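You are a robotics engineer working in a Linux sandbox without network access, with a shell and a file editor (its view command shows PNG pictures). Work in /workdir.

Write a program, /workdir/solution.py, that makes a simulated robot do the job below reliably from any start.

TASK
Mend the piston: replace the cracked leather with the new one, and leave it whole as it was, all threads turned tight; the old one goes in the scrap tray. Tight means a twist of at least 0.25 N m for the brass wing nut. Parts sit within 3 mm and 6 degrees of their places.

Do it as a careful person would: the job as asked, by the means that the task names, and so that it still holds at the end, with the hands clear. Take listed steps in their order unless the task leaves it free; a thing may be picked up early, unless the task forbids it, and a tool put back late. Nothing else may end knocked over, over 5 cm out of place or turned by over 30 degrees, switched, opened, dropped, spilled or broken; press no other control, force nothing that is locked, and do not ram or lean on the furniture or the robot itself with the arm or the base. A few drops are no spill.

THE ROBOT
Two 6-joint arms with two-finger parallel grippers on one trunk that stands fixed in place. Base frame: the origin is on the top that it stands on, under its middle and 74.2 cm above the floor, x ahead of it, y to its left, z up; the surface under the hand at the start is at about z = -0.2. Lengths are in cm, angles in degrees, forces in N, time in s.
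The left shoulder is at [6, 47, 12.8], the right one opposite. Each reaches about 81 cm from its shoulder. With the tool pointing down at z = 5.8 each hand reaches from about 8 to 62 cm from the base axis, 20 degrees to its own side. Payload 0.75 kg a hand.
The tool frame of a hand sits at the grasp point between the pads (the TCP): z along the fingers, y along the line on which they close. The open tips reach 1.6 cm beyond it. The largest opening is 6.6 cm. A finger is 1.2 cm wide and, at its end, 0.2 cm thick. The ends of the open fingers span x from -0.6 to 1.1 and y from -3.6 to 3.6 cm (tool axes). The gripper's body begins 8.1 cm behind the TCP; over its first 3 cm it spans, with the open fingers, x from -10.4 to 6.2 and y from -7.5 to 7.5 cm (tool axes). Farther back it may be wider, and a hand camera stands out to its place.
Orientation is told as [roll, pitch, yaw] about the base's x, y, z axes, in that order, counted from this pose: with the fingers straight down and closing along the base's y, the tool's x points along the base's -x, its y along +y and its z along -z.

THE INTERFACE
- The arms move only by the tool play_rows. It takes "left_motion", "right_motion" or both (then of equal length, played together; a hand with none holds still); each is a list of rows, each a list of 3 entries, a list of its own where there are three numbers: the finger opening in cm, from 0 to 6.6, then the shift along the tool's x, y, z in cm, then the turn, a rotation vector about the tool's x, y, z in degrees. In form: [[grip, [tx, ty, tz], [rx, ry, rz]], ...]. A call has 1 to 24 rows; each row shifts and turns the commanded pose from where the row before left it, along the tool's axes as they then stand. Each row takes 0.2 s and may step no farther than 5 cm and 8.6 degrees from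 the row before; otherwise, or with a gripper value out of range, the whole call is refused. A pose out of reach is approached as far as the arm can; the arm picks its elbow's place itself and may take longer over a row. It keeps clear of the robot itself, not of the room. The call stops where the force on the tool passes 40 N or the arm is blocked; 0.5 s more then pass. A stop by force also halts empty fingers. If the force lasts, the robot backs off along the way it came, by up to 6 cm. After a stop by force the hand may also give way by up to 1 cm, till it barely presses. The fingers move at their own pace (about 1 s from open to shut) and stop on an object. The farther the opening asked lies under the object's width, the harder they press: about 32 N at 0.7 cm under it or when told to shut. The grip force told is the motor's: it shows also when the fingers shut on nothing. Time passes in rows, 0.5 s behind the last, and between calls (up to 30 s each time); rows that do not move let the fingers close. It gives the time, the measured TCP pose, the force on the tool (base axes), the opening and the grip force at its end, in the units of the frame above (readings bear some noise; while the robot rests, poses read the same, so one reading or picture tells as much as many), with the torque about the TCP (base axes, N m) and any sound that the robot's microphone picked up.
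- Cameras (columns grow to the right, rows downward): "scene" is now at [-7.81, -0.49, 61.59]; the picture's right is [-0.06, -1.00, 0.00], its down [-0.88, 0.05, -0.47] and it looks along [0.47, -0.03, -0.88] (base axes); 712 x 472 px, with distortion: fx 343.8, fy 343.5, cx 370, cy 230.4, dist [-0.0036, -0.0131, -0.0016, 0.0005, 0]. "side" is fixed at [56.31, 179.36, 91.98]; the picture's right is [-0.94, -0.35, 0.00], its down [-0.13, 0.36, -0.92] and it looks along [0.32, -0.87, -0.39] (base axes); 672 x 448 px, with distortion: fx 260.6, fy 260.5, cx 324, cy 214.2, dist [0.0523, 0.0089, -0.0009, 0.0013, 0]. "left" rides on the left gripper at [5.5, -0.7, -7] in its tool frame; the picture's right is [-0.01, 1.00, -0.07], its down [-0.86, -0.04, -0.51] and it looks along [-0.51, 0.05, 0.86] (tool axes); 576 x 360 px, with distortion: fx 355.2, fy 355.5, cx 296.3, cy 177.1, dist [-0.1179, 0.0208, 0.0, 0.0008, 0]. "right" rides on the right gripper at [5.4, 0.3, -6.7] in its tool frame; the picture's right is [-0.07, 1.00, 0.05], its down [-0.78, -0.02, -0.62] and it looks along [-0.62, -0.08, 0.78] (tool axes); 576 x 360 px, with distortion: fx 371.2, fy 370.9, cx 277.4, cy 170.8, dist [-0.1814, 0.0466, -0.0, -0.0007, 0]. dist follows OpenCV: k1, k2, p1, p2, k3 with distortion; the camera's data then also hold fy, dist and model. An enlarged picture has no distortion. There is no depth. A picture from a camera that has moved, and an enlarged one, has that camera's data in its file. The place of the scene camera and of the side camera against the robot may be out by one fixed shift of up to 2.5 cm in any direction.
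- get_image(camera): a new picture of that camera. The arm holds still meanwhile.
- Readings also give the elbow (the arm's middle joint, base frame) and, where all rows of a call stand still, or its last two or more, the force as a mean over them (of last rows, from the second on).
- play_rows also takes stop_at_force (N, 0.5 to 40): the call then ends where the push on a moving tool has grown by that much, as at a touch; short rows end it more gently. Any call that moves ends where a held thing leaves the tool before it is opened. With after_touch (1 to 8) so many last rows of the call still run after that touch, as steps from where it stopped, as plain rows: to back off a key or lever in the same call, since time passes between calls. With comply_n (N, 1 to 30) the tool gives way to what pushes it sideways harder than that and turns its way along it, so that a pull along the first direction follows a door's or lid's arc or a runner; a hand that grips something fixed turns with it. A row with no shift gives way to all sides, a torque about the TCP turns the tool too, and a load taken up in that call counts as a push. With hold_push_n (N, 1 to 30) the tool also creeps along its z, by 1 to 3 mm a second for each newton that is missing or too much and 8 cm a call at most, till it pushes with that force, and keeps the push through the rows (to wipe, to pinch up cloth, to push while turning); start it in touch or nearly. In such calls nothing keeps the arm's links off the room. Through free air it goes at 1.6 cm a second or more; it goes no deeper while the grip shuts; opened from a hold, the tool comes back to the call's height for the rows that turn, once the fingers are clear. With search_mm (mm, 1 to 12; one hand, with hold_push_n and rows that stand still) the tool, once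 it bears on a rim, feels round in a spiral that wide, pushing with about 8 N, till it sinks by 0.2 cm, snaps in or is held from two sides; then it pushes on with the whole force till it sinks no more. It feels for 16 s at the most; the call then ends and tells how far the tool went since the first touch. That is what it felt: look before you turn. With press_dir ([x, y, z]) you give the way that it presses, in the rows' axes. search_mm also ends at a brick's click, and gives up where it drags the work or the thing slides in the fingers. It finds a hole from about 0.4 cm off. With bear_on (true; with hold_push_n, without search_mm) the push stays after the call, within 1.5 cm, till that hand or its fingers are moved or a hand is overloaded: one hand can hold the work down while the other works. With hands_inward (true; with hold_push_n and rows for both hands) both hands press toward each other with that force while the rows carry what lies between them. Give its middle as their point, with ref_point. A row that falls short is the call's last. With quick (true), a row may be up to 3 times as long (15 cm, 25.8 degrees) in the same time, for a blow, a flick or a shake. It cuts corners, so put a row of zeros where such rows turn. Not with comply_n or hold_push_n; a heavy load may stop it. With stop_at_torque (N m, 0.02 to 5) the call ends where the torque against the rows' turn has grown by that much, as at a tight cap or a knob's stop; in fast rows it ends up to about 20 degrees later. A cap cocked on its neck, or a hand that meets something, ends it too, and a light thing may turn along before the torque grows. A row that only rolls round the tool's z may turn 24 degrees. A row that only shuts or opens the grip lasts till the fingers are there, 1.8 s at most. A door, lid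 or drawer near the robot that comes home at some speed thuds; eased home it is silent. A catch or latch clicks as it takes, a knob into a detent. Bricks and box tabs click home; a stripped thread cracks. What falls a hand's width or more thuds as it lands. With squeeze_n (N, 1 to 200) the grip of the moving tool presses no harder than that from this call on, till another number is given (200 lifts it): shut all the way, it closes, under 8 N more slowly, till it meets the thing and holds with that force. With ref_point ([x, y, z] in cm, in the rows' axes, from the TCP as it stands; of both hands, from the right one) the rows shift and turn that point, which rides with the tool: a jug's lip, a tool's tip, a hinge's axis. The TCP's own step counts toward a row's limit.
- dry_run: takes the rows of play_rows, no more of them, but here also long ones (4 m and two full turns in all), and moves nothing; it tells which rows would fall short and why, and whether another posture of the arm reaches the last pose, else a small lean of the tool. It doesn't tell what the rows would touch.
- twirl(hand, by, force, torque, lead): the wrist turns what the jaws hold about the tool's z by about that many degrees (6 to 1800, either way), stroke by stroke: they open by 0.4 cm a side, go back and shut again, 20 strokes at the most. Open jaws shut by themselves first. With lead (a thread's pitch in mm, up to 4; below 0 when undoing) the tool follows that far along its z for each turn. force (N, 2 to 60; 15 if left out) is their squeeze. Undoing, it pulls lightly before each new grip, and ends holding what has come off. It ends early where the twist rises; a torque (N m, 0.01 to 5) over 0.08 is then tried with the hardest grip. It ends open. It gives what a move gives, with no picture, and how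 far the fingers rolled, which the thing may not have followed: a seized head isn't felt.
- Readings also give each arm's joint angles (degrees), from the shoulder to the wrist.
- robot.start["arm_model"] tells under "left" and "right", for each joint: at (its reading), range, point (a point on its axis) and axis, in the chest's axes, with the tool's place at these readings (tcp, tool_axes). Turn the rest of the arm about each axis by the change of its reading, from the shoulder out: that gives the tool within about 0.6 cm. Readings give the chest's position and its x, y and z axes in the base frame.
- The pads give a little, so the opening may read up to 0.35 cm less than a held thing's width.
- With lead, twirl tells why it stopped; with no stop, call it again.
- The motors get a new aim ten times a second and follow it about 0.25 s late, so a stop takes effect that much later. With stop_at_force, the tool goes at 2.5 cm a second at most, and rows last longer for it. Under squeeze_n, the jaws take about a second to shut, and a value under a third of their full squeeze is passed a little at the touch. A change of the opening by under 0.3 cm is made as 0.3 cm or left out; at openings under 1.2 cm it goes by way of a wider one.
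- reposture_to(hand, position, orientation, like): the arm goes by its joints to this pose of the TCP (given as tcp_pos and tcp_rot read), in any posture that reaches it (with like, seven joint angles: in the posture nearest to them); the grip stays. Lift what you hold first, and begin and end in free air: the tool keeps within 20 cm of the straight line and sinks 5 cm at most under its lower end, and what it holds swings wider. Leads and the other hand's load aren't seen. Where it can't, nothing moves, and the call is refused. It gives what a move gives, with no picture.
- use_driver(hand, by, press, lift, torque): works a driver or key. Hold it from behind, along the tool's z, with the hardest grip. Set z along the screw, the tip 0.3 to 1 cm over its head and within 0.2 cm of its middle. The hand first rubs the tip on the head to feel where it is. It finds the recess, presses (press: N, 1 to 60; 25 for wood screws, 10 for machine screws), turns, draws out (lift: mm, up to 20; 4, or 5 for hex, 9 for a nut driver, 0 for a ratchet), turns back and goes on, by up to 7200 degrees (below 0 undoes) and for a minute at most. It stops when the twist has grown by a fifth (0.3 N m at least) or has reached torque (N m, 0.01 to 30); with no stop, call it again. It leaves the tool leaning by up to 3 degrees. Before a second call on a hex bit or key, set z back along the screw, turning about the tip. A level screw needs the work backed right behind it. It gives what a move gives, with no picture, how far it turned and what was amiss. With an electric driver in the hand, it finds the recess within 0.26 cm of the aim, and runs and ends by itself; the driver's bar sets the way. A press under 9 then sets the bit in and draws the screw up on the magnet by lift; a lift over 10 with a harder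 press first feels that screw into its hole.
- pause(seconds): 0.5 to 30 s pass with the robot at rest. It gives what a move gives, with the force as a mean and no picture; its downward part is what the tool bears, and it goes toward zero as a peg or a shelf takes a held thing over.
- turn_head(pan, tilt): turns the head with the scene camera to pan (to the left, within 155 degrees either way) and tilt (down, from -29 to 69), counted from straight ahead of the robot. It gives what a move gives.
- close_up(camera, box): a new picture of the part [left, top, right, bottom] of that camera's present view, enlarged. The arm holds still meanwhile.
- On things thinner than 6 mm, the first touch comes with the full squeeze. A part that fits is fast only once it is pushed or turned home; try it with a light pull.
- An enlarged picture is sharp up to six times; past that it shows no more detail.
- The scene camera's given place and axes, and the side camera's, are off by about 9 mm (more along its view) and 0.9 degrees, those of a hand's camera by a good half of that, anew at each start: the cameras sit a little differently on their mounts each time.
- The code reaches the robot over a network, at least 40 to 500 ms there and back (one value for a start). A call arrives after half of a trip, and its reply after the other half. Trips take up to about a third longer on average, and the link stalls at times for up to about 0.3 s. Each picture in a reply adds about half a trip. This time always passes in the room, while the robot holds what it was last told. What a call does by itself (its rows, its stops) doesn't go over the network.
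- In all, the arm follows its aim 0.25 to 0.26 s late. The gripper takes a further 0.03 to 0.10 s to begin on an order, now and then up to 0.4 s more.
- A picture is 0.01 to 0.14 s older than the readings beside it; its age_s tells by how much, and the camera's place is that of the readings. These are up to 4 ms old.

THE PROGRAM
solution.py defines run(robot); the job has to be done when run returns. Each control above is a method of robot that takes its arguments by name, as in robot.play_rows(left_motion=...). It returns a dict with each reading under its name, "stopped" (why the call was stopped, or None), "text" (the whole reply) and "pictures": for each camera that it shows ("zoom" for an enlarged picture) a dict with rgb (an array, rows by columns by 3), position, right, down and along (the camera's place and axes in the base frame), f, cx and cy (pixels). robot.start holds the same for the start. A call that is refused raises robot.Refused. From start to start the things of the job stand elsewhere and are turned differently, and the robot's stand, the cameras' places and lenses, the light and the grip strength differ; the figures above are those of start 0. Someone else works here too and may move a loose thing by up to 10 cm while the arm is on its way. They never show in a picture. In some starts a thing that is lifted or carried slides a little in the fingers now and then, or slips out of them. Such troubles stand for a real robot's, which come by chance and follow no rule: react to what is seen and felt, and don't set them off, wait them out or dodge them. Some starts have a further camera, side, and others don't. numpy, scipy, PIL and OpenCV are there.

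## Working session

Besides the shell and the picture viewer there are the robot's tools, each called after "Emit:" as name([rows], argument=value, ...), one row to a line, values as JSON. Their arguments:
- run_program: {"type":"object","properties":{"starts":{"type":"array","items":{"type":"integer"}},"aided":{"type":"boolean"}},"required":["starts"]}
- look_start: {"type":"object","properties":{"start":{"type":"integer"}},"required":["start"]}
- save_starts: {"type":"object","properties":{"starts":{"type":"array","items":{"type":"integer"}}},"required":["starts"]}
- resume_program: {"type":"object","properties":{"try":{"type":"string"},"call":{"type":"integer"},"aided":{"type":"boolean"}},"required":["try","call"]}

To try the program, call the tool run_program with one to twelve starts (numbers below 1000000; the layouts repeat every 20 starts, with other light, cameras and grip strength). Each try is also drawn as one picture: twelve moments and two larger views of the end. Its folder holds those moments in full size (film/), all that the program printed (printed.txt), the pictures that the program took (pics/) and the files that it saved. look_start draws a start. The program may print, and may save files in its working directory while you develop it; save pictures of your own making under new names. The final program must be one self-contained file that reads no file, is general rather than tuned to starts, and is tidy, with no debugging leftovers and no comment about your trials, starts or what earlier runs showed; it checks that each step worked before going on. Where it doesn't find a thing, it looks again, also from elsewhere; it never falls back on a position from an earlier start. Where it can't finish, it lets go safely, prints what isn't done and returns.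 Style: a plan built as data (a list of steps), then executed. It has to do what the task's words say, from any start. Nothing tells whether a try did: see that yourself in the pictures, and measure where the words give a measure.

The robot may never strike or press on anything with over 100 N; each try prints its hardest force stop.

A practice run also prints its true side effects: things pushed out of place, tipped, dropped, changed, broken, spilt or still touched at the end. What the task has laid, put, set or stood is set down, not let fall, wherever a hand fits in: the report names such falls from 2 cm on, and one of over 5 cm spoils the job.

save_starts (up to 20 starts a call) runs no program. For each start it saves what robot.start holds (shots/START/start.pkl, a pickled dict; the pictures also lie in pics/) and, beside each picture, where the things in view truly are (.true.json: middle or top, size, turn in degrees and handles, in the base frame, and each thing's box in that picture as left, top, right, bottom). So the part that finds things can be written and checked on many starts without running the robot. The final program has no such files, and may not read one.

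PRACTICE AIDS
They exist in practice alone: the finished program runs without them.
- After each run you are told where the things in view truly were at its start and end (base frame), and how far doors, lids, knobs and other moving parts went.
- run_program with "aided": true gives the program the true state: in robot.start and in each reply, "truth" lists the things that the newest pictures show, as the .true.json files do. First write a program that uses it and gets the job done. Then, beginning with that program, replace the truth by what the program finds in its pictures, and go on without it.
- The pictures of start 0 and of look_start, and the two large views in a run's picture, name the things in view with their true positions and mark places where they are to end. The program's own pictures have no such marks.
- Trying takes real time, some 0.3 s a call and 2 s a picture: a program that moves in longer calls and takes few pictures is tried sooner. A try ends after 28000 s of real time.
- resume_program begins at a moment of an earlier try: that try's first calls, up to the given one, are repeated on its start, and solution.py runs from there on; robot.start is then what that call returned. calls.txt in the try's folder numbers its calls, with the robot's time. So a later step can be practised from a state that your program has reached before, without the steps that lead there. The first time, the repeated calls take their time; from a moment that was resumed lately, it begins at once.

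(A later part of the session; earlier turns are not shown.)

Emit:
run_program(starts=[300,301,302,303,304,305,306,307,308,309,310,311], aided=false)

```text
start 300: the program ran to its end; ended at 806 s after 364 calls; force stops 0; side effects: none; picture: runs/062_start300/film.png
truly, at the start (base frame, cm): new leather middle [24.7, 15.8, 0.6], turned -55.0 degrees; brass follower middle [16.9, 4.7, 8.9], turned -94.0 degrees; red rubber valve middle [16.9, 4.7, 10.7], turned -94.0 degrees; steel valve guard middle [16.9, 4.7, 12.1], turned -94.0 degrees; white spacer middle [16.9, 4.7, 13.3], turned -94.0 degrees; brass wing nut middle [16.9, 4.7, 15.1], turned -94.0 degrees; cracked leather middle [16.9, 4.7, 8.1], turned -94.0 degrees; scrap tray top [17.1, -16.3, 0.3], turned -96.0 degrees; piston leaflet middle [40.8, -3.9, 13.5], turned -89.0 degrees; scrap tray middle [17.1, -16.3, 1.3], turned -96.0 degrees
truly, at the end (base frame, cm): new leather middle [16.9, 4.6, 8.1], turned -71.0 degrees; brass follower middle [16.9, 4.6, 8.9], turned -94.0 degrees; red rubber valve middle [16.9, 4.7, 10.7], turned -105.0 degrees; steel valve guard middle [16.9, 4.7, 12.1], turned -100.0 degrees; white spacer middle [16.9, 4.6, 13.3], turned -95.0 degrees; brass wing nut middle [16.9, 4.7, 15.1], turned 32.0 degrees; cracked leather middle [17.4, -16.2, 1.0], turned -99.0 degrees; scrap tray top [17.1, -16.3, 0.3], turned -96.0 degrees; scrap tray middle [17.1, -16.3, 1.3], turned -96.0 degrees; piston leaflet middle [40.8, -3.9, 13.5], turned -89.0 degrees
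The piston is mended.

start 301: the program ran to its end; ended at 845 s after 339 calls; force stops 0; side effects: none; picture: runs/062_start301/film.png
truly, at the start (base frame, cm): new leather middle [44.2, 0.8, 0.8], turned 174.0 degrees; brass follower middle [31.6, 0.1, 9.7], turned -92.0 degrees; red rubber valve middle [31.6, 0.1, 11.6], turned -92.0 degrees; steel valve guard middle [31.6, 0.1, 13.1], turned -92.0 degrees; white spacer middle [31.6, 0.1, 14.4], turned -92.0 degrees; brass wing nut middle [31.6, 0.1, 16.4], turned -92.0 degrees; cracked leather middle [31.6, 0.1, 8.8], turned -92.0 degrees; scrap tray top [30.3, -24.1, 0.3], turned -93.0 degrees; scrap tray middle [30.3, -24.1, 1.4], turned -93.0 degrees; piston leaflet middle [62.6, 10.7, 13.6], turned -103.0 degrees
truly, at the end (base frame, cm): new leather middle [31.6, 0.2, 8.8], turned -176.0 degrees; brass follower middle [31.5, 0.2, 9.7], turned -92.0 degrees; red rubber valve middle [31.6, 0.1, 11.7], turned -90.0 degrees; steel valve guard middle [31.5, 0.1, 13.1], turned -92.0 degrees; white spacer middle [31.6, 0.2, 14.4], turned -91.0 degrees; brass wing nut middle [31.6, 0.1, 16.4], turned -81.0 degrees; cracked leather middle [29.9, -23.6, 1.2], turned -124.0 degrees; scrap tray top [30.3, -24.1, 0.3], turned -93.0 degrees; scrap tray middle [30.3, -24.1, 1.4], turned -93.0 degrees
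The piston is mended.

start 302: the program ran to its end; ended at 714 s after 358 calls; force stops 0; side effects: none; picture: runs/062_start302/film.png
truly, at the start (base frame, cm): new leather middle [23.1, 16.7, 0.1], turned 23.0 degrees; brass follower middle [28.2, 5.5, 7.9], turned -95.0 degrees; red rubber valve middle [28.2, 5.5, 9.6], turned -95.0 degrees; steel valve guard middle [28.2, 5.5, 10.9], turned -95.0 degrees; white spacer middle [28.2, 5.5, 12.0], turned -95.0 degrees; brass wing nut middle [28.2, 5.5, 13.7], turned -95.0 degrees; cracked leather middle [28.2, 5.5, 7.1], turned -95.0 degrees; scrap tray top [27.2, -14.9, -0.2], turned -99.0 degrees; piston leaflet middle [48.1, 12.9, 11.8], turned -97.0 degrees; scrap tray middle [27.2, -14.9, 0.8], turned -99.0 degrees
truly, at the end (base frame, cm): new leather middle [28.3, 5.4, 7.1], turned 6.0 degrees; brass follower middle [28.2, 5.4, 7.9], turned -95.0 degrees; red rubber valve middle [28.2, 5.4, 9.6], turned -97.0 degrees; steel valve guard middle [28.2, 5.5, 10.9], turned -98.0 degrees; white spacer middle [28.3, 5.4, 12.0], turned -97.0 degrees; brass wing nut middle [28.2, 5.5, 13.7], turned 28.0 degrees; cracked leather middle [26.9, -14.1, 0.5], turned -120.0 degrees; scrap tray top [27.2, -14.9, -0.2], turned -99.0 degrees; scrap tray middle [27.2, -14.9, 0.8], turned -99.0 degrees; piston leaflet middle [48.1, 12.9, 11.8], turned -97.0 degrees
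The piston is mended.

start 303: the program ran to its end; ended at 730 s after 343 calls; force stops 0; side effects: none; picture: runs/062_start303/film.png
truly, at the start (base frame, cm): new leather middle [9.0, -9.3, 0.7], turned -129.0 degrees; brass follower middle [20.5, 0.6, 8.8], turned -92.0 degrees; red rubber valve middle [20.5, 0.6, 10.6], turned -92.0 degrees; steel valve guard middle [20.5, 0.6, 11.9], turned -92.0 degrees; white spacer middle [20.5, 0.6, 13.1], turned -92.0 degrees; brass wing nut middle [20.5, 0.6, 14.9], turned -92.0 degrees; cracked leather middle [20.5, 0.6, 8.0], turned -92.0 degrees; scrap tray top [20.8, -19.2, 0.3], turned -91.0 degrees; scrap tray middle [20.8, -19.2, 1.4], turned -91.0 degrees; piston leaflet middle [46.2, -0.8, 12.3], turned -110.0 degrees
truly, at the end (base frame, cm): new leather middle [20.5, 0.5, 8.0], turned -116.0 degrees; brass follower middle [20.5, 0.6, 8.8], turned -92.0 degrees; red rubber valve middle [20.5, 0.7, 10.6], turned -99.0 degrees; steel valve guard middle [20.5, 0.6, 11.9], turned -92.0 degrees; white spacer middle [20.5, 0.6, 13.1], turned -92.0 degrees; brass wing nut middle [20.5, 0.6, 14.9], turned -72.0 degrees; cracked leather middle [20.6, -19.0, 1.1], turned -63.0 degrees; scrap tray top [20.8, -19.2, 0.3], turned -91.0 degrees; scrap tray middle [20.8, -19.2, 1.4], turned -91.0 degrees; piston leaflet middle [46.2, -0.8, 12.3], turned -110.0 degrees
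The piston is mended.

start 304: the program ran to its end; ended at 705 s after 367 calls; force stops 0; side effects: none; picture: runs/062_start304/film.png
truly, at the start (base frame, cm): new leather middle [33.3, 20.5, 0.3], turned 4.0 degrees; brass follower middle [28.3, 2.9, 8.8], turned -96.0 degrees; red rubber valve middle [28.3, 2.9, 10.7], turned -96.0 degrees; steel valve guard middle [28.3, 2.9, 12.1], turned -96.0 degrees; white spacer middle [28.3, 2.9, 13.3], turned -96.0 degrees; brass wing nut middle [28.3, 2.9, 15.2], turned -96.0 degrees; cracked leather middle [28.3, 2.9, 8.0], turned -96.0 degrees; scrap tray top [26.6, -16.7, -0.1], turned -96.0 degrees; piston leaflet middle [46.4, -0.9, 11.9], turned -100.0 degrees; scrap tray middle [26.6, -16.7, 0.9], turned -96.0 degrees
truly, at the end (base frame, cm): new leather middle [28.3, 2.9, 8.0], turned -2.0 degrees; brass follower middle [28.4, 2.9, 8.8], turned -97.0 degrees; red rubber valve middle [28.3, 2.9, 10.7], turned -99.0 degrees; steel valve guard middle [28.3, 2.9, 12.1], turned -99.0 degrees; white spacer middle [28.3, 2.9, 13.4], turned -97.0 degrees; brass wing nut middle [28.3, 2.9, 15.2], turned -61.0 degrees; cracked leather middle [26.2, -15.9, 0.8], turned -120.0 degrees; scrap tray top [26.6, -16.7, -0.1], turned -96.0 degrees; scrap tray middle [26.6, -16.7, 0.9], turned -96.0 degrees; piston leaflet middle [46.4, -0.9, 11.9], turned -100.0 degrees
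put on the new leather: the new leather is not where it was
The piston is mended.

start 305: the program ran to its end; ended at 787 s after 380 calls; force stops 0; side effects: none; picture: runs/062_start305/film.png
truly, at the start (base frame, cm): new leather middle [17.7, -1.2, 0.8], turned 180.0 degrees; brass follower middle [25.1, -2.0, 9.4], turned -93.0 degrees; red rubber valve middle [25.1, -2.0, 11.3], turned -93.0 degrees; steel valve guard middle [25.1, -2.0, 12.7], turned -93.0 degrees; white spacer middle [25.1, -2.0, 14.0], turned -93.0 degrees; brass wing nut middle [25.1, -2.0, 15.8], turned -93.0 degrees; cracked leather middle [25.1, -2.0, 8.6], turned -93.0 degrees; scrap tray top [26.1, -22.2, 0.4], turned -101.0 degrees; scrap tray middle [26.1, -22.2, 1.3], turned -101.0 degrees; piston leaflet middle [56.3, 5.5, 14.3], turned -103.0 degrees
truly, at the end (base frame, cm): new leather middle [25.1, -1.9, 8.6], turned -144.0 degrees; brass follower middle [25.2, -1.9, 9.4], turned -93.0 degrees; red rubber valve middle [25.2, -2.0, 11.3], turned -93.0 degrees; steel valve guard middle [25.1, -2.0, 12.7], turned -93.0 degrees; white spacer middle [25.1, -2.0, 14.0], turned -93.0 degrees; brass wing nut middle [25.1, -2.0, 15.8], turned 87.0 degrees; cracked leather middle [26.1, -21.8, 1.2], turned -108.0 degrees; scrap tray top [26.1, -22.2, 0.4], turned -101.0 degrees; scrap tray middle [26.1, -22.2, 1.3], turned -101.0 degrees
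The piston is mended.

start 306: the program ran to its end; ended at 691 s after 356 calls; force stops 0; side effects: none; picture: runs/062_start306/film.png
truly, at the start (base frame, cm): new leather middle [37.6, -0.3, 0.3], turned -121.0 degrees; brass follower middle [24.9, -4.7, 9.1], turned -95.0 degrees; red rubber valve middle [24.9, -4.7, 11.0], turned -95.0 degrees; steel valve guard middle [24.9, -4.7, 12.4], turned -95.0 degrees; white spacer middle [24.9, -4.7, 13.7], turned -95.0 degrees; brass wing nut middle [24.9, -4.7, 15.6], turned -95.0 degrees; cracked leather middle [24.9, -4.7, 8.2], turned -95.0 degrees; scrap tray top [14.0, 3.7, -0.1], turned 175.0 degrees; piston leaflet middle [52.9, -17.2, 13.8], turned -94.0 degrees; scrap tray middle [14.0, 3.7, 0.9], turned 175.0 degrees
truly, at the end (base frame, cm): new leather middle [25.0, -4.6, 8.2], turned -112.0 degrees; brass follower middle [25.0, -4.7, 9.1], turned -95.0 degrees; red rubber valve middle [25.0, -4.7, 11.0], turned -94.0 degrees; steel valve guard middle [25.0, -4.7, 12.4], turned -95.0 degrees; white spacer middle [24.9, -4.6, 13.7], turned -95.0 degrees; brass wing nut middle [24.9, -4.7, 15.6], turned 64.0 degrees; cracked leather middle [14.1, 4.3, 0.7], turned -81.0 degrees; scrap tray top [14.0, 3.7, -0.1], turned 175.0 degrees; scrap tray middle [14.0, 3.7, 0.9], turned 175.0 degrees; piston leaflet middle [52.9, -17.2, 13.8], turned -94.0 degrees
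The piston is mended.

start 307: the program ran to its end; ended at 810 s after 413 calls; force stops 0; side effects: none; picture: runs/062_start307/film.png
truly, at the start (base frame, cm): new leather middle [8.9, 11.0, 0.0], turned -85.0 degrees; brass follower middle [24.1, 3.1, 7.8], turned -92.0 degrees; red rubber valve middle [24.1, 3.1, 9.6], turned -92.0 degrees; steel valve guard middle [24.1, 3.1, 10.8], turned -92.0 degrees; white spacer middle [24.1, 3.1, 12.0], turned -92.0 degrees; brass wing nut middle [24.1, 3.1, 13.7], turned -92.0 degrees; cracked leather middle [24.1, 3.1, 7.1], turned -92.0 degrees; scrap tray top [23.9, -17.0, -0.4], turned -89.0 degrees; scrap tray middle [23.9, -17.0, 0.6], turned -89.0 degrees; piston leaflet middle [45.5, 9.8, 11.9], turned -77.0 degrees
truly, at the end (base frame, cm): new leather middle [24.0, 3.1, 7.1], turned -102.0 degrees; brass follower middle [24.1, 3.1, 7.8], turned -92.0 degrees; red rubber valve middle [24.1, 3.1, 9.6], turned -96.0 degrees; steel valve guard middle [24.1, 3.1, 10.9], turned -91.0 degrees; white spacer middle [24.0, 3.1, 12.0], turned -94.0 degrees; brass wing nut middle [24.1, 3.1, 13.7], turned -54.0 degrees; cracked leather middle [23.4, -16.1, 0.4], turned -117.0 degrees; scrap tray top [23.9, -17.0, -0.4], turned -89.0 degrees; scrap tray middle [23.9, -17.0, 0.6], turned -89.0 degrees; piston leaflet middle [45.5, 9.8, 11.9], turned -77.0 degrees
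put on the follower: the brass follower is not where it was
The piston is mended.

start 308: the program ran to its end; ended at 856 s after 393 calls; force stops 0; side effects: none; picture: runs/062_start308/film.png
truly, at the start (base frame, cm): new leather middle [14.6, -3.2, 0.4], turned 137.0 degrees; brass follower middle [26.7, 2.9, 9.3], turned -92.0 degrees; red rubber valve middle [26.7, 2.9, 11.3], turned -92.0 degrees; steel valve guard middle [26.7, 2.9, 12.7], turned -92.0 degrees; white spacer middle [26.7, 2.9, 14.1], turned -92.0 degrees; brass wing nut middle [26.7, 2.9, 16.0], turned -92.0 degrees; cracked leather middle [26.7, 2.9, 8.5], turned -92.0 degrees; scrap tray top [26.1, -20.8, 0.0], turned -94.0 degrees; piston leaflet middle [44.6, 10.2, 12.2], turned -87.0 degrees; scrap tray middle [26.1, -20.8, 1.0], turned -94.0 degrees
truly, at the end (base frame, cm): new leather middle [26.7, 3.0, 8.5], turned 126.0 degrees; brass follower middle [26.7, 3.0, 9.3], turned -92.0 degrees; red rubber valve middle [26.7, 2.9, 11.3], turned -100.0 degrees; steel valve guard middle [26.6, 3.0, 12.7], turned -95.0 degrees; white spacer middle [26.6, 3.0, 14.1], turned -94.0 degrees; brass wing nut middle [26.7, 2.9, 16.0], turned -12.0 degrees; cracked leather middle [26.4, -20.1, 0.8], turned -107.0 degrees; scrap tray top [26.1, -20.8, 0.0], turned -94.0 degrees; scrap tray middle [26.1, -20.8, 1.0], turned -94.0 degrees; piston leaflet middle [44.6, 10.2, 12.2], turned -87.0 degrees
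The piston is mended.

start 309: the program ran to its end; ended at 755 s after 375 calls; force stops 0; side effects: none; picture: runs/062_start309/film.png
truly, at the start (base frame, cm): new leather middle [26.2, 18.2, 0.7], turned -103.0 degrees; brass follower middle [25.3, -0.9, 8.8], turned -84.0 degrees; red rubber valve middle [25.3, -0.9, 10.6], turned -84.0 degrees; steel valve guard middle [25.3, -0.9, 11.9], turned -84.0 degrees; white spacer middle [25.3, -0.9, 13.1], turned -84.0 degrees; brass wing nut middle [25.3, -0.9, 14.9], turned -84.0 degrees; cracked leather middle [25.3, -0.9, 8.0], turned -84.0 degrees; scrap tray top [29.2, -21.0, 0.3], turned -78.0 degrees; scrap tray middle [29.2, -21.0, 1.2], turned -78.0 degrees; piston leaflet middle [53.8, 15.1, 12.8], turned -70.0 degrees
truly, at the end (base frame, cm): new leather middle [25.3, -1.0, 8.0], turned -116.0 degrees; brass follower middle [25.3, -0.9, 8.8], turned -84.0 degrees; red rubber valve middle [25.3, -0.9, 10.6], turned -76.0 degrees; steel valve guard middle [25.3, -1.0, 11.9], turned -70.0 degrees; white spacer middle [25.3, -1.0, 13.1], turned -83.0 degrees; brass wing nut middle [25.3, -0.9, 14.9], turned 83.0 degrees; cracked leather middle [28.8, -20.5, 1.1], turned -102.0 degrees; scrap tray top [29.2, -21.0, 0.3], turned -78.0 degrees; scrap tray middle [29.2, -21.0, 1.2], turned -78.0 degrees; piston leaflet middle [53.8, 15.1, 12.8], turned -70.0 degrees
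put on the valve guard: the steel valve guard is not where it was
The piston is mended.

start 310: the program ran to its end; ended at 765 s after 341 calls; force stops 0; side effects: none; picture: runs/062_start310/film.png
truly, at the start (base frame, cm): new leather middle [19.6, 4.0, 0.0], turned -173.0 degrees; brass follower middle [30.6, 6.0, 8.6], turned -94.0 degrees; red rubber valve middle [30.6, 6.0, 10.5], turned -94.0 degrees; steel valve guard middle [30.6, 6.0, 11.9], turned -94.0 degrees; white spacer middle [30.6, 6.0, 13.2], turned -94.0 degrees; brass wing nut middle [30.6, 6.0, 15.0], turned -94.0 degrees; cracked leather middle [30.6, 6.0, 7.8], turned -94.0 degrees; scrap tray top [29.4, -17.0, -0.4], turned -84.0 degrees; scrap tray middle [29.4, -17.0, 0.6], turned -84.0 degrees; piston leaflet middle [50.7, 14.9, 12.4], turned -105.0 degrees
truly, at the end (base frame, cm): new leather middle [30.6, 6.0, 7.8], turned -160.0 degrees; brass follower middle [30.6, 6.0, 8.6], turned -95.0 degrees; red rubber valve middle [30.6, 6.0, 10.5], turned -96.0 degrees; steel valve guard middle [30.6, 6.0, 11.9], turned -96.0 degrees; white spacer middle [30.6, 6.0, 13.2], turned -95.0 degrees; brass wing nut middle [30.6, 6.0, 15.0], turned -45.0 degrees; cracked leather middle [28.7, -16.2, 0.4], turned -151.0 degrees; scrap tray top [29.4, -17.0, -0.4], turned -84.0 degrees; scrap tray middle [29.4, -17.0, 0.6], turned -84.0 degrees; piston leaflet middle [50.7, 14.9, 12.4], turned -105.0 degrees
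The piston is mended.

start 311: the program ran to its end; ended at 842 s after 382 calls; force stops 0; side effects: none; picture: runs/062_start311/film.png
truly, at the start (base frame, cm): new leather middle [11.5, 11.5, 0.1], turned -171.0 degrees; brass follower middle [18.1, -6.0, 9.0], turned -96.0 degrees; red rubber valve middle [18.1, -6.0, 11.0], turned -96.0 degrees; steel valve guard middle [18.1, -6.0, 12.4], turned -96.0 degrees; white spacer middle [18.1, -6.0, 13.8], turned -96.0 degrees; brass wing nut middle [18.1, -6.0, 15.7], turned -96.0 degrees; cracked leather middle [18.1, -6.0, 8.1], turned -96.0 degrees; scrap tray top [16.2, -29.3, -0.4], turned -109.0 degrees; scrap tray middle [16.2, -29.3, 0.5], turned -109.0 degrees; piston leaflet middle [38.7, 0.7, 11.7], turned -98.0 degrees
truly, at the end (base frame, cm): new leather middle [18.1, -5.9, 8.1], turned 178.0 degrees; brass follower middle [18.1, -6.0, 9.0], turned -96.0 degrees; red rubber valve middle [18.1, -6.0, 11.0], turned -106.0 degrees; steel valve guard middle [18.1, -6.0, 12.4], turned -107.0 degrees; white spacer middle [18.1, -6.0, 13.8], turned -105.0 degrees; brass wing nut middle [18.1, -6.0, 15.7], turned -82.0 degrees; cracked leather middle [16.2, -28.8, 0.5], turned -48.0 degrees; scrap tray top [16.2, -29.3, -0.4], turned -109.0 degrees; scrap tray middle [16.2, -29.3, 0.5], turned -109.0 degrees; piston leaflet middle [38.7, 0.7, 11.7], turned -98.0 degrees
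take off the valve guard: the steel valve guard is not in the fingers
take off the rubber valve: the red rubber valve is not in the fingers
The piston is mended.
```

View /workdir/runs/062_start311/film.png

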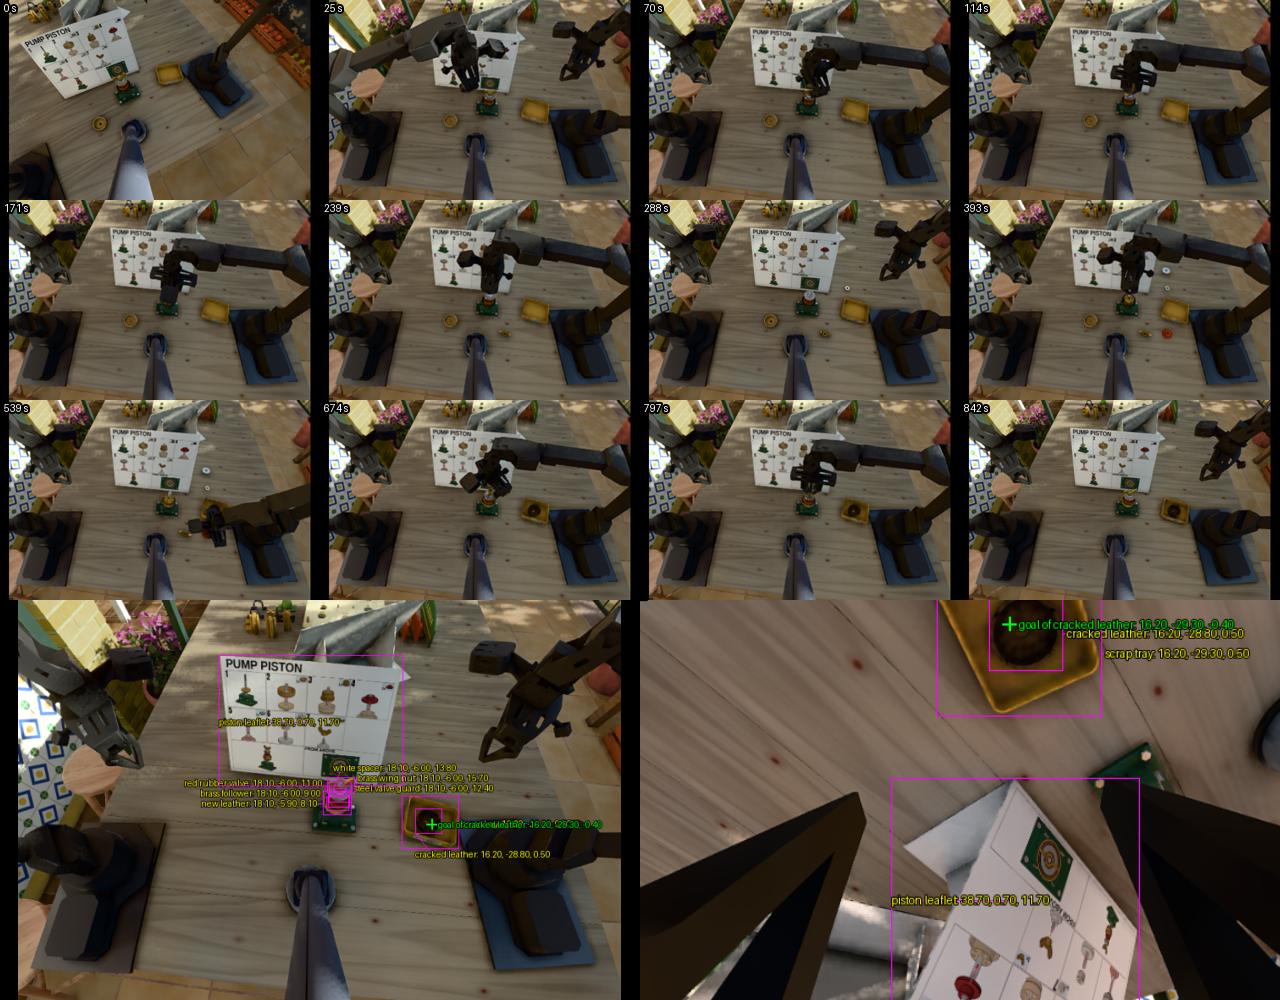

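```bash
cd /workdir && ls runs/062_start311 && tail -30 runs/062_start311/calls.txt | cut -c1-260 && cat src/h_nut.py
```

```text
calls.txt
film
film.png
pics
printed.txt
solution.py
353 786.0 s play_rows
354 786.2 s get_image
355 788.4 s play_rows
356 796.7 s play_rows
357 797.8 s play_rows
358 799.6 s play_rows
359 802.7 s play_rows
360 802.9 s get_image
361 805.0 s play_rows
362 812.2 s play_rows
363 813.3 s play_rows
364 815.0 s play_rows
365 818.2 s play_rows
366 818.6 s get_image
367 820.8 s play_rows
368 824.2 s play_rows
369 825.1 s play_rows
370 826.4 s pause
371 827.3 s play_rows
372 828.5 s pause
373 829.5 s play_rows
374 830.7 s pause
375 831.6 s play_rows
376 832.8 s pause
377 834.5 s play_rows
378 834.8 s get_image
379 836.1 s reposture_to
380 840.5 s play_rows
381 840.7 s get_image
382 841.7 s close_up
# ---------------------------------------------------------------- the wing nut

THREAD_PITCH = 0.15
FLAT = 22.5   # the hub has flats that lie at this angle to the wings
TIGHT = 0.43  # N m as read at the wrist: the 0.25 asked for, the joint's friction and a margin


class NutTurner:
    """Turns the wing nut by its hub, half a turn at a stroke. Angles count anticlockwise from above."""

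    def __init__(self, robot, bench, hands, eyes):
        self.robot, self.bench, self.hands, self.eyes = robot, bench, hands, eyes
        self.rod = None

    def azimuth(self, way):
        """The hand's azimuth at the start of a stroke that way: on flats of the hub, behind the wings."""
        nut = self.bench.piston @ self.bench.nut
        start = bearing(nut[:3, 3] - self.hands.arm.shoulder) - 60 * way
        return start + wrap(bearing(nut[:3, 0]) + FLAT * way - start, 180)

    def at_hub(self, azimuth):
        axes = swing(UP, self.rod[:3, 2]) @ tool_axes(azimuth)
        return tips_at(apply(self.rod @ self.bench.nut, NUT.grip.height * UP) + 0.2 * axes[:, 0], axes)

    def approach(self, way):
        hands = self.hands
        hands.use(hands.nearest_first(self.bench.piston[:3, 3])[0])
        self.rod = self.bench.piston
        hands.travel(shifted(self.at_hub(self.azimuth(way)), UP))

    def measure(self):
        view = self.hands.arm.look()
        self.rod = self.eyes.see_rod(view)
        if self.eyes.see_nut(view, self.rod) < FOUND:
            self.bench.stack.remove(NUT)
            raise Trouble("the wing nut is not seen on the rod")

    def grip(self, way):
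        arm = self.hands.arm
        self.measure()
        goal = self.at_hub(self.azimuth(way))
        if norm(twist_between(arm.tool, goal) / [0.4, 0.4, 0.4, 3, 3, 3]) > 1:
            arm.follow(arm.sweep(arm.joints, arm.joints_for(goal)))
        arm.settle(goal, across=0.17, upright=0.17)
        self.hands.close_on(NUT, NUT.grip, self.rod @ self.bench.nut)

    def turn(self, angle, step, push=0.0, **options):
        """Turns the gripped nut; tells whether it went all the way."""
        arm, stopped = self.hands.arm, False
        start, spin = inverse(self.rod) @ arm.tool, arm.joints[5]
        path = [arm.joints_for(self.rod @ shifted(screwed(share * angle), -push * UP) @ start)
                for share in eased(abs(angle) / step)]
        try:
            arm.follow(path, free=False, quick=step > 8, **options)
        except Halted:
            stopped = True
        self.bench.nut = self.bench.nut @ screwed(spin - arm.joints[5])
        self.hands.state("turned", self.rod)  #dev
        return not stopped

    def stroke(self, way, step, **options):
        return self.turn(self.hands.arm.joints[5] + 90 * way, step, **options)

    def swing_back(self, way):
        arm = self.hands.arm
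        self.hands.release()
        end = self.azimuth(way)
        angle = arm.joints[5] - arm.joints_for(self.at_hub(end))[5]
        path = [arm.joints_for(self.at_hub(end - (1 - share) * angle)) for share in eased(9)]
        arm.follow(path, quick=True)

    def lift_off(self):
        """Pulls lightly, and lifts the nut clear if it comes; tells whether it did."""
        hands, start = self.hands, self.hands.arm.tool
        if not hands.gripping(0.17) or hands.arm.feel_to(shifted(start, 0.4 * UP), 0.3) > 0.26:
            hands.state("held", self.rod)  #dev
            return False
        hands.state("comes", self.rod)  #dev
        clear = shifted(start, (2.4 - self.bench.nut_gap) * UP)
        return hands.arm.feel_to(clear, 0.3) < 0.5 and hands.gripping()

    def unscrew(self):
        """Ends with the nut in the hand, over the rod."""
        self.approach(1)
        for _ in range(26):
            self.grip(1)
            if self.bench.nut_gap < 0.2:
                self.stroke(1, 8)
            else:
                self.stroke(1, 20, stop_at_torque=0.25)
            if self.bench.nut_gap > 0.7 and self.lift_off():
                return self.bench.stack.remove(NUT)
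            self.swing_back(1)
        raise Trouble("the wing nut does not come off")

    def catch_thread(self, rod):
        """With the held nut resting on the rod's tip: gives it its first half turn under a light push."""
        self.rod = rod
        self.bench.nut = on_axis(inverse(rod) @ self.hands.arm.tool @ self.hands.hold)
        self.bench.stack.append(NUT)
        if self.hands.lean < 4:
            self.stroke(-1, 8, push=0.25, stop_at_torque=0.15)
        self.hands.release()
        self.hands.arm.rise(1)

    def torque_up(self):
        """Turns on in small steps while it reads the torque; tells whether the nut became tight."""
        arm = self.hands.arm
        start, spin, nut = inverse(self.rod) @ arm.tool, arm.joints[5], self.bench.nut
        for angle in np.arange(3.0, 46, 2.5):
            arm.follow([arm.joints_for(self.rod @ screwed(-angle) @ start)], free=False)
            at_once = arm.torque
            arm.note(self.robot.pause(seconds=0.5))
            self.bench.nut = nut @ screwed(spin - arm.joints[5])
            trace("tight", angle, arm.joints[5], at_once, arm.torque, arm.width, (truth_of(NUT.name) or {}).get("yaw"))  #dev
            if (at_once + arm.torque) / 2 >= TIGHT:
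                return True
            if angle > 18 and arm.torque < 0.15:
                break
        return False

    def screw_down(self):
        self.approach(-1)
        for count in range(26):
            self.grip(-1)
            gap = self.bench.nut_gap
            if 0.25 < gap < 0.7:
                ran = self.stroke(-1, 20, stop_at_torque=0.2)
            else:
                ran = self.stroke(-1, 8, push=0.1 * (gap > 0.5), stop_at_torque=0.12)
            if not ran and gap < 0.3 and self.torque_up():
                self.hands.release()
                return self.measure()
            if gap > 0.6 and (count > 10 or not ran and self.hands.arm.torque > 0.2):
                self.hands.release()
                self.unscrew()
                break
            self.swing_back(-1)
        raise Trouble("the wing nut does not run down its thread")


def screwed(angle):
    return pose(THREAD_PITCH * angle / 360 * UP, rot_z(angle))
```

Emit:
run_program(starts=[312,313,314,315,316,317,318,319,431,547,660,785], aided=false)

```text
start 312: the program ran to its end; ended at 902 s after 398 calls; force stops 0; side effects: none; picture: runs/063_start312/film.png
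truly, at the start (base frame, cm): new leather middle [18.1, -12.4, -0.1], turned 129.0 degrees; brass follower middle [25.9, -1.7, 8.6], turned -83.0 degrees; red rubber valve middle [25.9, -1.7, 10.6], turned -83.0 degrees; steel valve guard middle [25.9, -1.7, 12.0], turned -83.0 degrees; white spacer middle [25.9, -1.7, 13.3], turned -83.0 degrees; brass wing nut middle [25.9, -1.7, 15.2], turned -83.0 degrees; cracked leather middle [25.9, -1.7, 7.8], turned -83.0 degrees; scrap tray top [27.4, -24.9, -0.5], turned -73.0 degrees; scrap tray middle [27.4, -24.9, 0.5], turned -73.0 degrees
truly, at the end (base frame, cm): new leather middle [26.0, -1.6, 7.8], turned 125.0 degrees; brass follower middle [26.0, -1.7, 8.6], turned -83.0 degrees; red rubber valve middle [25.9, -1.7, 10.6], turned -79.0 degrees; steel valve guard middle [25.9, -1.7, 12.0], turned -43.0 degrees; white spacer middle [26.0, -1.7, 13.3], turned -82.0 degrees; brass wing nut middle [25.9, -1.7, 15.2], turned 17.0 degrees; cracked leather middle [26.9, -24.6, 0.3], turned -98.0 degrees; scrap tray top [27.4, -24.9, -0.5], turned -73.0 degrees; scrap tray middle [27.4, -24.9, 0.5], turned -73.0 degrees; piston leaflet middle [52.4, -5.0, 13.4], turned -89.0 degrees
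put on the valve guard: the steel valve guard is not where it was
The piston is mended.

start 313: the program ran to its end; ended at 743 s after 386 calls; force stops 0; side effects: none; picture: runs/063_start313/film.png
truly, at the start (base frame, cm): new leather middle [23.3, 0.3, 0.5], turned -141.0 degrees; brass follower middle [18.8, 8.3, 8.9], turned -85.0 degrees; red rubber valve middle [18.8, 8.3, 10.8], turned -85.0 degrees; steel valve guard middle [18.8, 8.3, 12.2], turned -85.0 degrees; white spacer middle [18.8, 8.3, 13.5], turned -85.0 degrees; brass wing nut middle [18.8, 8.3, 15.3], turned -85.0 degrees; cracked leather middle [18.8, 8.3, 8.1], turned -85.0 degrees; scrap tray top [22.8, -12.8, 0.1], turned -95.0 degrees; scrap tray middle [22.8, -12.8, 1.1], turned -95.0 degrees; piston leaflet middle [47.0, -0.1, 13.5], turned -72.0 degrees
truly, at the end (base frame, cm): new leather middle [18.8, 8.3, 8.1], turned -143.0 degrees; brass follower middle [18.8, 8.3, 8.9], turned -84.0 degrees; red rubber valve middle [18.8, 8.4, 10.8], turned -72.0 degrees; steel valve guard middle [18.8, 8.3, 12.2], turned -83.0 degrees; white spacer middle [18.8, 8.3, 13.5], turned -83.0 degrees; brass wing nut middle [18.8, 8.3, 15.3], turned 92.0 degrees; cracked leather middle [22.7, -12.9, 0.9], turned -87.0 degrees; scrap tray top [22.8, -12.8, 0.1], turned -95.0 degrees; scrap tray middle [22.8, -12.8, 1.1], turned -95.0 degrees; piston leaflet middle [47.0, -0.1, 13.5], turned -72.0 degrees
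unscrew the wing nut: stopped in row 21 (left hand): the held thing left the tool; the commanded pose is now the measured one
The piston is mended.

start 314: the program ran to its end; ended at 881 s after 438 calls; force stops 0; side effects: none; picture: runs/063_start314/film.png
truly, at the start (base frame, cm): new leather middle [12.9, 17.6, 0.7], turned 142.0 degrees; brass follower middle [27.5, 3.0, 9.7], turned -91.0 degrees; red rubber valve middle [27.5, 3.0, 11.6], turned -91.0 degrees; steel valve guard middle [27.5, 3.0, 13.1], turned -91.0 degrees; white spacer middle [27.5, 3.0, 14.5], turned -91.0 degrees; brass wing nut middle [27.5, 3.0, 16.4], turned -91.0 degrees; cracked leather middle [27.5, 3.0, 8.8], turned -91.0 degrees; scrap tray top [28.3, -17.1, 0.2], turned -80.0 degrees; scrap tray middle [28.3, -17.1, 1.3], turned -80.0 degrees; piston leaflet middle [53.9, -4.3, 12.4], turned -91.0 degrees
truly, at the end (base frame, cm): new leather middle [27.5, 2.9, 8.8], turned 155.0 degrees; brass follower middle [27.5, 2.9, 9.7], turned -92.0 degrees; red rubber valve middle [27.5, 2.9, 11.7], turned 41.0 degrees; steel valve guard middle [27.5, 3.0, 13.1], turned -98.0 degrees; white spacer middle [27.5, 3.0, 14.5], turned -99.0 degrees; brass wing nut middle [27.5, 3.0, 16.4], turned -14.0 degrees; cracked leather middle [28.6, -16.8, 1.1], turned -109.0 degrees; scrap tray top [28.3, -17.1, 0.2], turned -80.0 degrees; scrap tray middle [28.3, -17.1, 1.3], turned -80.0 degrees
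take off the valve guard: the steel valve guard is not in the fingers
put on the rubber valve: stopped in row 5 (left hand): the held thing left the tool; the commanded pose is now the measured one
put on the rubber valve: stopped in row 8 (left hand): the held thing left the tool; the commanded pose is now the measured one
The piston is mended.

start 315: the program ran to its end; ended at 836 s after 386 calls; force stops 0; side effects: none; picture: runs/063_start315/film.png
truly, at the start (base frame, cm): new leather middle [11.6, 23.3, 0.3], turned -178.0 degrees; brass follower middle [29.4, 5.1, 8.1], turned -83.0 degrees; red rubber valve middle [29.4, 5.1, 9.9], turned -83.0 degrees; steel valve guard middle [29.4, 5.1, 11.1], turned -83.0 degrees; white spacer middle [29.4, 5.1, 12.3], turned -83.0 degrees; brass wing nut middle [29.4, 5.1, 14.0], turned -83.0 degrees; cracked leather middle [29.4, 5.1, 7.4], turned -83.0 degrees; scrap tray top [32.8, -16.9, 0.0], turned -85.0 degrees; scrap tray middle [32.8, -16.9, 1.1], turned -85.0 degrees; piston leaflet middle [56.0, 3.5, 13.0], turned -73.0 degrees
truly, at the end (base frame, cm): new leather middle [29.5, 5.1, 7.4], turned -162.0 degrees; brass follower middle [29.5, 5.2, 8.1], turned -84.0 degrees; red rubber valve middle [29.5, 5.1, 9.9], turned -97.0 degrees; steel valve guard middle [29.5, 5.2, 11.1], turned -85.0 degrees; white spacer middle [29.4, 5.2, 12.3], turned -85.0 degrees; brass wing nut middle [29.4, 5.1, 14.0], turned 51.0 degrees; cracked leather middle [33.2, -17.0, 0.8], turned -101.0 degrees; scrap tray top [32.8, -16.9, 0.0], turned -85.0 degrees; scrap tray middle [32.8, -16.9, 1.1], turned -85.0 degrees
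put on the new leather: the new leather is not where it was
put on the new leather: the new leather is not where it was
The piston is mended.

start 316: the program ran to its end; ended at 833 s after 408 calls; force stops 0; side effects: none; picture: runs/063_start316/film.png
truly, at the start (base frame, cm): new leather middle [34.3, -2.2, 0.6], turned 25.0 degrees; brass follower middle [24.4, 8.4, 8.5], turned -85.0 degrees; red rubber valve middle [24.4, 8.4, 10.3], turned -85.0 degrees; steel valve guard middle [24.4, 8.4, 11.6], turned -85.0 degrees; white spacer middle [24.4, 8.4, 12.7], turned -85.0 degrees; brass wing nut middle [24.4, 8.4, 14.5], turned -85.0 degrees; cracked leather middle [24.4, 8.4, 7.8], turned -85.0 degrees; scrap tray top [27.8, -12.1, 0.2], turned -67.0 degrees; scrap tray middle [27.8, -12.1, 1.2], turned -67.0 degrees; piston leaflet middle [52.0, 2.7, 13.9], turned -89.0 degrees
truly, at the end (base frame, cm): new leather middle [24.5, 8.4, 7.8], turned 21.0 degrees; brass follower middle [24.5, 8.4, 8.5], turned -85.0 degrees; red rubber valve middle [24.4, 8.4, 10.3], turned -85.0 degrees; steel valve guard middle [24.4, 8.4, 11.6], turned -85.0 degrees; white spacer middle [24.4, 8.4, 12.8], turned -85.0 degrees; brass wing nut middle [24.4, 8.4, 14.5], turned 89.0 degrees; cracked leather middle [27.4, -11.8, 1.0], turned -89.0 degrees; scrap tray top [27.8, -12.1, 0.2], turned -67.0 degrees; scrap tray middle [27.8, -12.1, 1.2], turned -67.0 degrees
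put on the new leather: the new leather is not where it was
The piston is mended.

start 317: the program ran to its end; ended at 753 s after 346 calls; force stops 0; side effects: none; picture: runs/063_start317/film.png
truly, at the start (base frame, cm): new leather middle [11.1, 20.7, -0.2], turned -5.0 degrees; brass follower middle [17.7, 3.2, 8.1], turned -89.0 degrees; red rubber valve middle [17.7, 3.2, 10.0], turned -89.0 degrees; steel valve guard middle [17.7, 3.2, 11.3], turned -89.0 degrees; white spacer middle [17.7, 3.2, 12.6], turned -89.0 degrees; brass wing nut middle [17.7, 3.2, 14.4], turned -89.0 degrees; cracked leather middle [17.7, 3.2, 7.3], turned -89.0 degrees; scrap tray top [17.6, -21.0, -0.6], turned -99.0 degrees; piston leaflet middle [38.5, 5.0, 13.0], turned -95.0 degrees; scrap tray middle [17.6, -21.0, 0.4], turned -99.0 degrees
truly, at the end (base frame, cm): new leather middle [17.7, 3.2, 7.3], turned -1.0 degrees; brass follower middle [17.7, 3.2, 8.1], turned -29.0 degrees; red rubber valve middle [17.7, 3.2, 10.0], turned -80.0 degrees; steel valve guard middle [17.7, 3.3, 11.3], turned -78.0 degrees; white spacer middle [17.7, 3.2, 12.6], turned -87.0 degrees; brass wing nut middle [17.7, 3.2, 14.4], turned -64.0 degrees; cracked leather middle [17.8, -20.2, 0.2], turned -129.0 degrees; scrap tray top [17.6, -20.9, -0.6], turned -99.0 degrees; scrap tray middle [17.6, -20.9, 0.4], turned -99.0 degrees; piston leaflet middle [38.5, 5.0, 13.0], turned -95.0 degrees
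The piston is mended.

start 318: the program ran to its end; ended at 812 s after 357 calls; force stops 0; side effects: none; picture: runs/063_start318/film.png
truly, at the start (base frame, cm): new leather middle [19.4, 18.1, 0.4], turned 140.0 degrees; brass follower middle [18.8, 3.4, 8.1], turned -85.0 degrees; red rubber valve middle [18.8, 3.4, 9.8], turned -85.0 degrees; steel valve guard middle [18.8, 3.4, 11.1], turned -85.0 degrees; white spacer middle [18.8, 3.4, 12.2], turned -85.0 degrees; brass wing nut middle [18.8, 3.4, 13.9], turned -85.0 degrees; cracked leather middle [18.8, 3.4, 7.4], turned -85.0 degrees; scrap tray top [21.7, -17.1, 0.1], turned -97.0 degrees; piston leaflet middle [40.1, 6.2, 12.3], turned -80.0 degrees; scrap tray middle [21.7, -17.1, 1.2], turned -97.0 degrees
truly, at the end (base frame, cm): new leather middle [18.7, 3.4, 7.4], turned 125.0 degrees; brass follower middle [18.7, 3.3, 8.1], turned -85.0 degrees; red rubber valve middle [18.7, 3.4, 9.8], turned -80.0 degrees; steel valve guard middle [18.7, 3.4, 11.1], turned -75.0 degrees; white spacer middle [18.7, 3.4, 12.2], turned -72.0 degrees; brass wing nut middle [18.8, 3.4, 13.9], turned 90.0 degrees; cracked leather middle [22.2, -16.7, 0.8], turned -101.0 degrees; scrap tray top [21.7, -17.1, 0.1], turned -97.0 degrees; scrap tray middle [21.7, -17.1, 1.2], turned -97.0 degrees; piston leaflet middle [40.1, 6.2, 12.3], turned -80.0 degrees
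The piston is mended.

start 319: the program ran to its end; ended at 750 s after 370 calls; force stops 0; side effects: none; picture: runs/063_start319/film.png
truly, at the start (base frame, cm): new leather middle [15.6, 26.5, 0.1], turned 50.0 degrees; brass follower middle [15.8, -2.3, 7.9], turned -83.0 degrees; red rubber valve middle [15.8, -2.3, 9.6], turned -83.0 degrees; steel valve guard middle [15.8, -2.3, 10.9], turned -83.0 degrees; white spacer middle [15.8, -2.3, 12.0], turned -83.0 degrees; brass wing nut middle [15.8, -2.3, 13.7], turned -83.0 degrees; cracked leather middle [15.8, -2.3, 7.1], turned -83.0 degrees; scrap tray top [19.2, -22.7, -0.3], turned -85.0 degrees; piston leaflet middle [41.0, 0.2, 13.4], turned -69.0 degrees; scrap tray middle [19.2, -22.7, 0.7], turned -85.0 degrees
truly, at the end (base frame, cm): new leather middle [15.8, -2.3, 7.1], turned 36.0 degrees; brass follower middle [15.8, -2.3, 7.9], turned -83.0 degrees; red rubber valve middle [15.8, -2.2, 9.6], turned -78.0 degrees; steel valve guard middle [15.8, -2.3, 10.9], turned -78.0 degrees; white spacer middle [15.8, -2.3, 12.1], turned -84.0 degrees; brass wing nut middle [15.8, -2.3, 13.7], turned 34.0 degrees; cracked leather middle [18.9, -22.1, 0.5], turned -139.0 degrees; scrap tray top [19.2, -22.7, -0.3], turned -85.0 degrees; scrap tray middle [19.2, -22.7, 0.7], turned -85.0 degrees; piston leaflet middle [41.0, 0.2, 13.4], turned -69.0 degrees
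put on the valve guard: the steel valve guard is not in the fingers
The piston is mended.

start 431: the program ran to its end; ended at 809 s after 413 calls; force stops 0; side effects: none; picture: runs/063_start431/film.png
truly, at the start (base frame, cm): new leather middle [11.5, 11.5, 0.1], turned -171.0 degrees; brass follower middle [18.1, -6.0, 9.0], turned -96.0 degrees; red rubber valve middle [18.1, -6.0, 11.0], turned -96.0 degrees; steel valve guard middle [18.1, -6.0, 12.4], turned -96.0 degrees; white spacer middle [18.1, -6.0, 13.8], turned -96.0 degrees; brass wing nut middle [18.1, -6.0, 15.7], turned -96.0 degrees; cracked leather middle [18.1, -6.0, 8.1], turned -96.0 degrees; scrap tray top [16.2, -29.3, -0.4], turned -109.0 degrees; scrap tray middle [16.2, -29.3, 0.5], turned -109.0 degrees; piston leaflet middle [38.7, 0.7, 11.7], turned -98.0 degrees
truly, at the end (base frame, cm): new leather middle [18.1, -6.0, 8.1], turned 179.0 degrees; brass follower middle [18.1, -6.0, 9.0], turned -96.0 degrees; red rubber valve middle [18.1, -6.0, 11.0], turned -102.0 degrees; steel valve guard middle [18.1, -5.9, 12.4], turned -97.0 degrees; white spacer middle [18.1, -5.9, 13.8], turned -97.0 degrees; brass wing nut middle [18.1, -6.0, 15.7], turned -80.0 degrees; cracked leather middle [16.1, -28.6, 0.5], turned -150.0 degrees; scrap tray top [16.2, -29.3, -0.4], turned -109.0 degrees; scrap tray middle [16.2, -29.3, 0.5], turned -109.0 degrees; piston leaflet middle [38.7, 0.7, 11.7], turned -98.0 degrees
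put the cracked leather in the tray: the cracked leather is not in the fingers
put on the follower: the brass follower is not where it was
The piston is mended.

start 547: the program ran to its end; ended at 929 s after 406 calls; force stops 0; side effects: none; picture: runs/063_start547/film.png
truly, at the start (base frame, cm): new leather middle [8.9, 11.0, 0.0], turned -85.0 degrees; brass follower middle [24.1, 3.1, 7.8], turned -92.0 degrees; red rubber valve middle [24.1, 3.1, 9.6], turned -92.0 degrees; steel valve guard middle [24.1, 3.1, 10.8], turned -92.0 degrees; white spacer middle [24.1, 3.1, 12.0], turned -92.0 degrees; brass wing nut middle [24.1, 3.1, 13.7], turned -92.0 degrees; cracked leather middle [24.1, 3.1, 7.1], turned -92.0 degrees; scrap tray top [23.9, -17.0, -0.4], turned -89.0 degrees; scrap tray middle [23.9, -17.0, 0.6], turned -89.0 degrees; piston leaflet middle [45.5, 9.8, 11.9], turned -77.0 degrees
truly, at the end (base frame, cm): new leather middle [24.0, 3.1, 7.1], turned -101.0 degrees; brass follower middle [24.0, 3.1, 7.8], turned -151.0 degrees; red rubber valve middle [24.0, 3.1, 9.6], turned -104.0 degrees; steel valve guard middle [24.1, 3.1, 10.9], turned -93.0 degrees; white spacer middle [24.0, 3.1, 12.0], turned -94.0 degrees; brass wing nut middle [24.1, 3.1, 13.7], turned -53.0 degrees; cracked leather middle [23.5, -16.2, 0.4], turned -117.0 degrees; scrap tray top [23.9, -17.0, -0.4], turned -89.0 degrees; scrap tray middle [23.9, -17.0, 0.6], turned -89.0 degrees; piston leaflet middle [45.5, 9.8, 11.9], turned -77.0 degrees
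The piston is mended.

start 660: the program ran to its end; ended at 744 s after 373 calls; force stops 0; side effects: none; picture: runs/063_start660/film.png
truly, at the start (base frame, cm): new leather middle [24.7, 15.8, 0.6], turned -55.0 degrees; brass follower middle [16.9, 4.7, 8.9], turned -94.0 degrees; red rubber valve middle [16.9, 4.7, 10.7], turned -94.0 degrees; steel valve guard middle [16.9, 4.7, 12.1], turned -94.0 degrees; white spacer middle [16.9, 4.7, 13.3], turned -94.0 degrees; brass wing nut middle [16.9, 4.7, 15.1], turned -94.0 degrees; cracked leather middle [16.9, 4.7, 8.1], turned -94.0 degrees; scrap tray top [17.1, -16.3, 0.3], turned -96.0 degrees; piston leaflet middle [40.8, -3.9, 13.5], turned -89.0 degrees; scrap tray middle [17.1, -16.3, 1.3], turned -96.0 degrees
truly, at the end (base frame, cm): new leather middle [16.9, 4.6, 8.1], turned -71.0 degrees; brass follower middle [16.9, 4.6, 8.9], turned -94.0 degrees; red rubber valve middle [16.9, 4.6, 10.7], turned -93.0 degrees; steel valve guard middle [16.9, 4.7, 12.1], turned -94.0 degrees; white spacer middle [16.9, 4.6, 13.3], turned -94.0 degrees; brass wing nut middle [16.9, 4.7, 15.1], turned 33.0 degrees; cracked leather middle [16.6, -15.6, 1.0], turned -100.0 degrees; scrap tray top [17.1, -16.3, 0.3], turned -96.0 degrees; scrap tray middle [17.1, -16.3, 1.3], turned -96.0 degrees; piston leaflet middle [40.8, -3.9, 13.5], turned -89.0 degrees
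The piston is mended.

start 785: the program ran to its end; ended at 793 s after 391 calls; force stops 0; side effects: none; picture: runs/063_start785/film.png
truly, at the start (base frame, cm): new leather middle [17.7, -1.2, 0.8], turned 180.0 degrees; brass follower middle [25.1, -2.0, 9.4], turned -93.0 degrees; red rubber valve middle [25.1, -2.0, 11.3], turned -93.0 degrees; steel valve guard middle [25.1, -2.0, 12.7], turned -93.0 degrees; white spacer middle [25.1, -2.0, 14.0], turned -93.0 degrees; brass wing nut middle [25.1, -2.0, 15.8], turned -93.0 degrees; cracked leather middle [25.1, -2.0, 8.6], turned -93.0 degrees; scrap tray top [26.1, -22.2, 0.4], turned -101.0 degrees; scrap tray middle [26.1, -22.2, 1.3], turned -101.0 degrees; piston leaflet middle [56.3, 5.5, 14.3], turned -103.0 degrees
truly, at the end (base frame, cm): new leather middle [25.2, -1.9, 8.6], turned -144.0 degrees; brass follower middle [25.2, -2.0, 9.4], turned -92.0 degrees; red rubber valve middle [25.1, -1.9, 11.3], turned -93.0 degrees; steel valve guard middle [25.1, -1.9, 12.7], turned -91.0 degrees; white spacer middle [25.2, -2.0, 14.0], turned -92.0 degrees; brass wing nut middle [25.1, -2.0, 15.8], turned 89.0 degrees; cracked leather middle [25.9, -21.3, 1.2], turned -152.0 degrees; scrap tray top [26.1, -22.2, 0.4], turned -101.0 degrees; scrap tray middle [26.1, -22.2, 1.3], turned -101.0 degrees
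The piston is mended.
```

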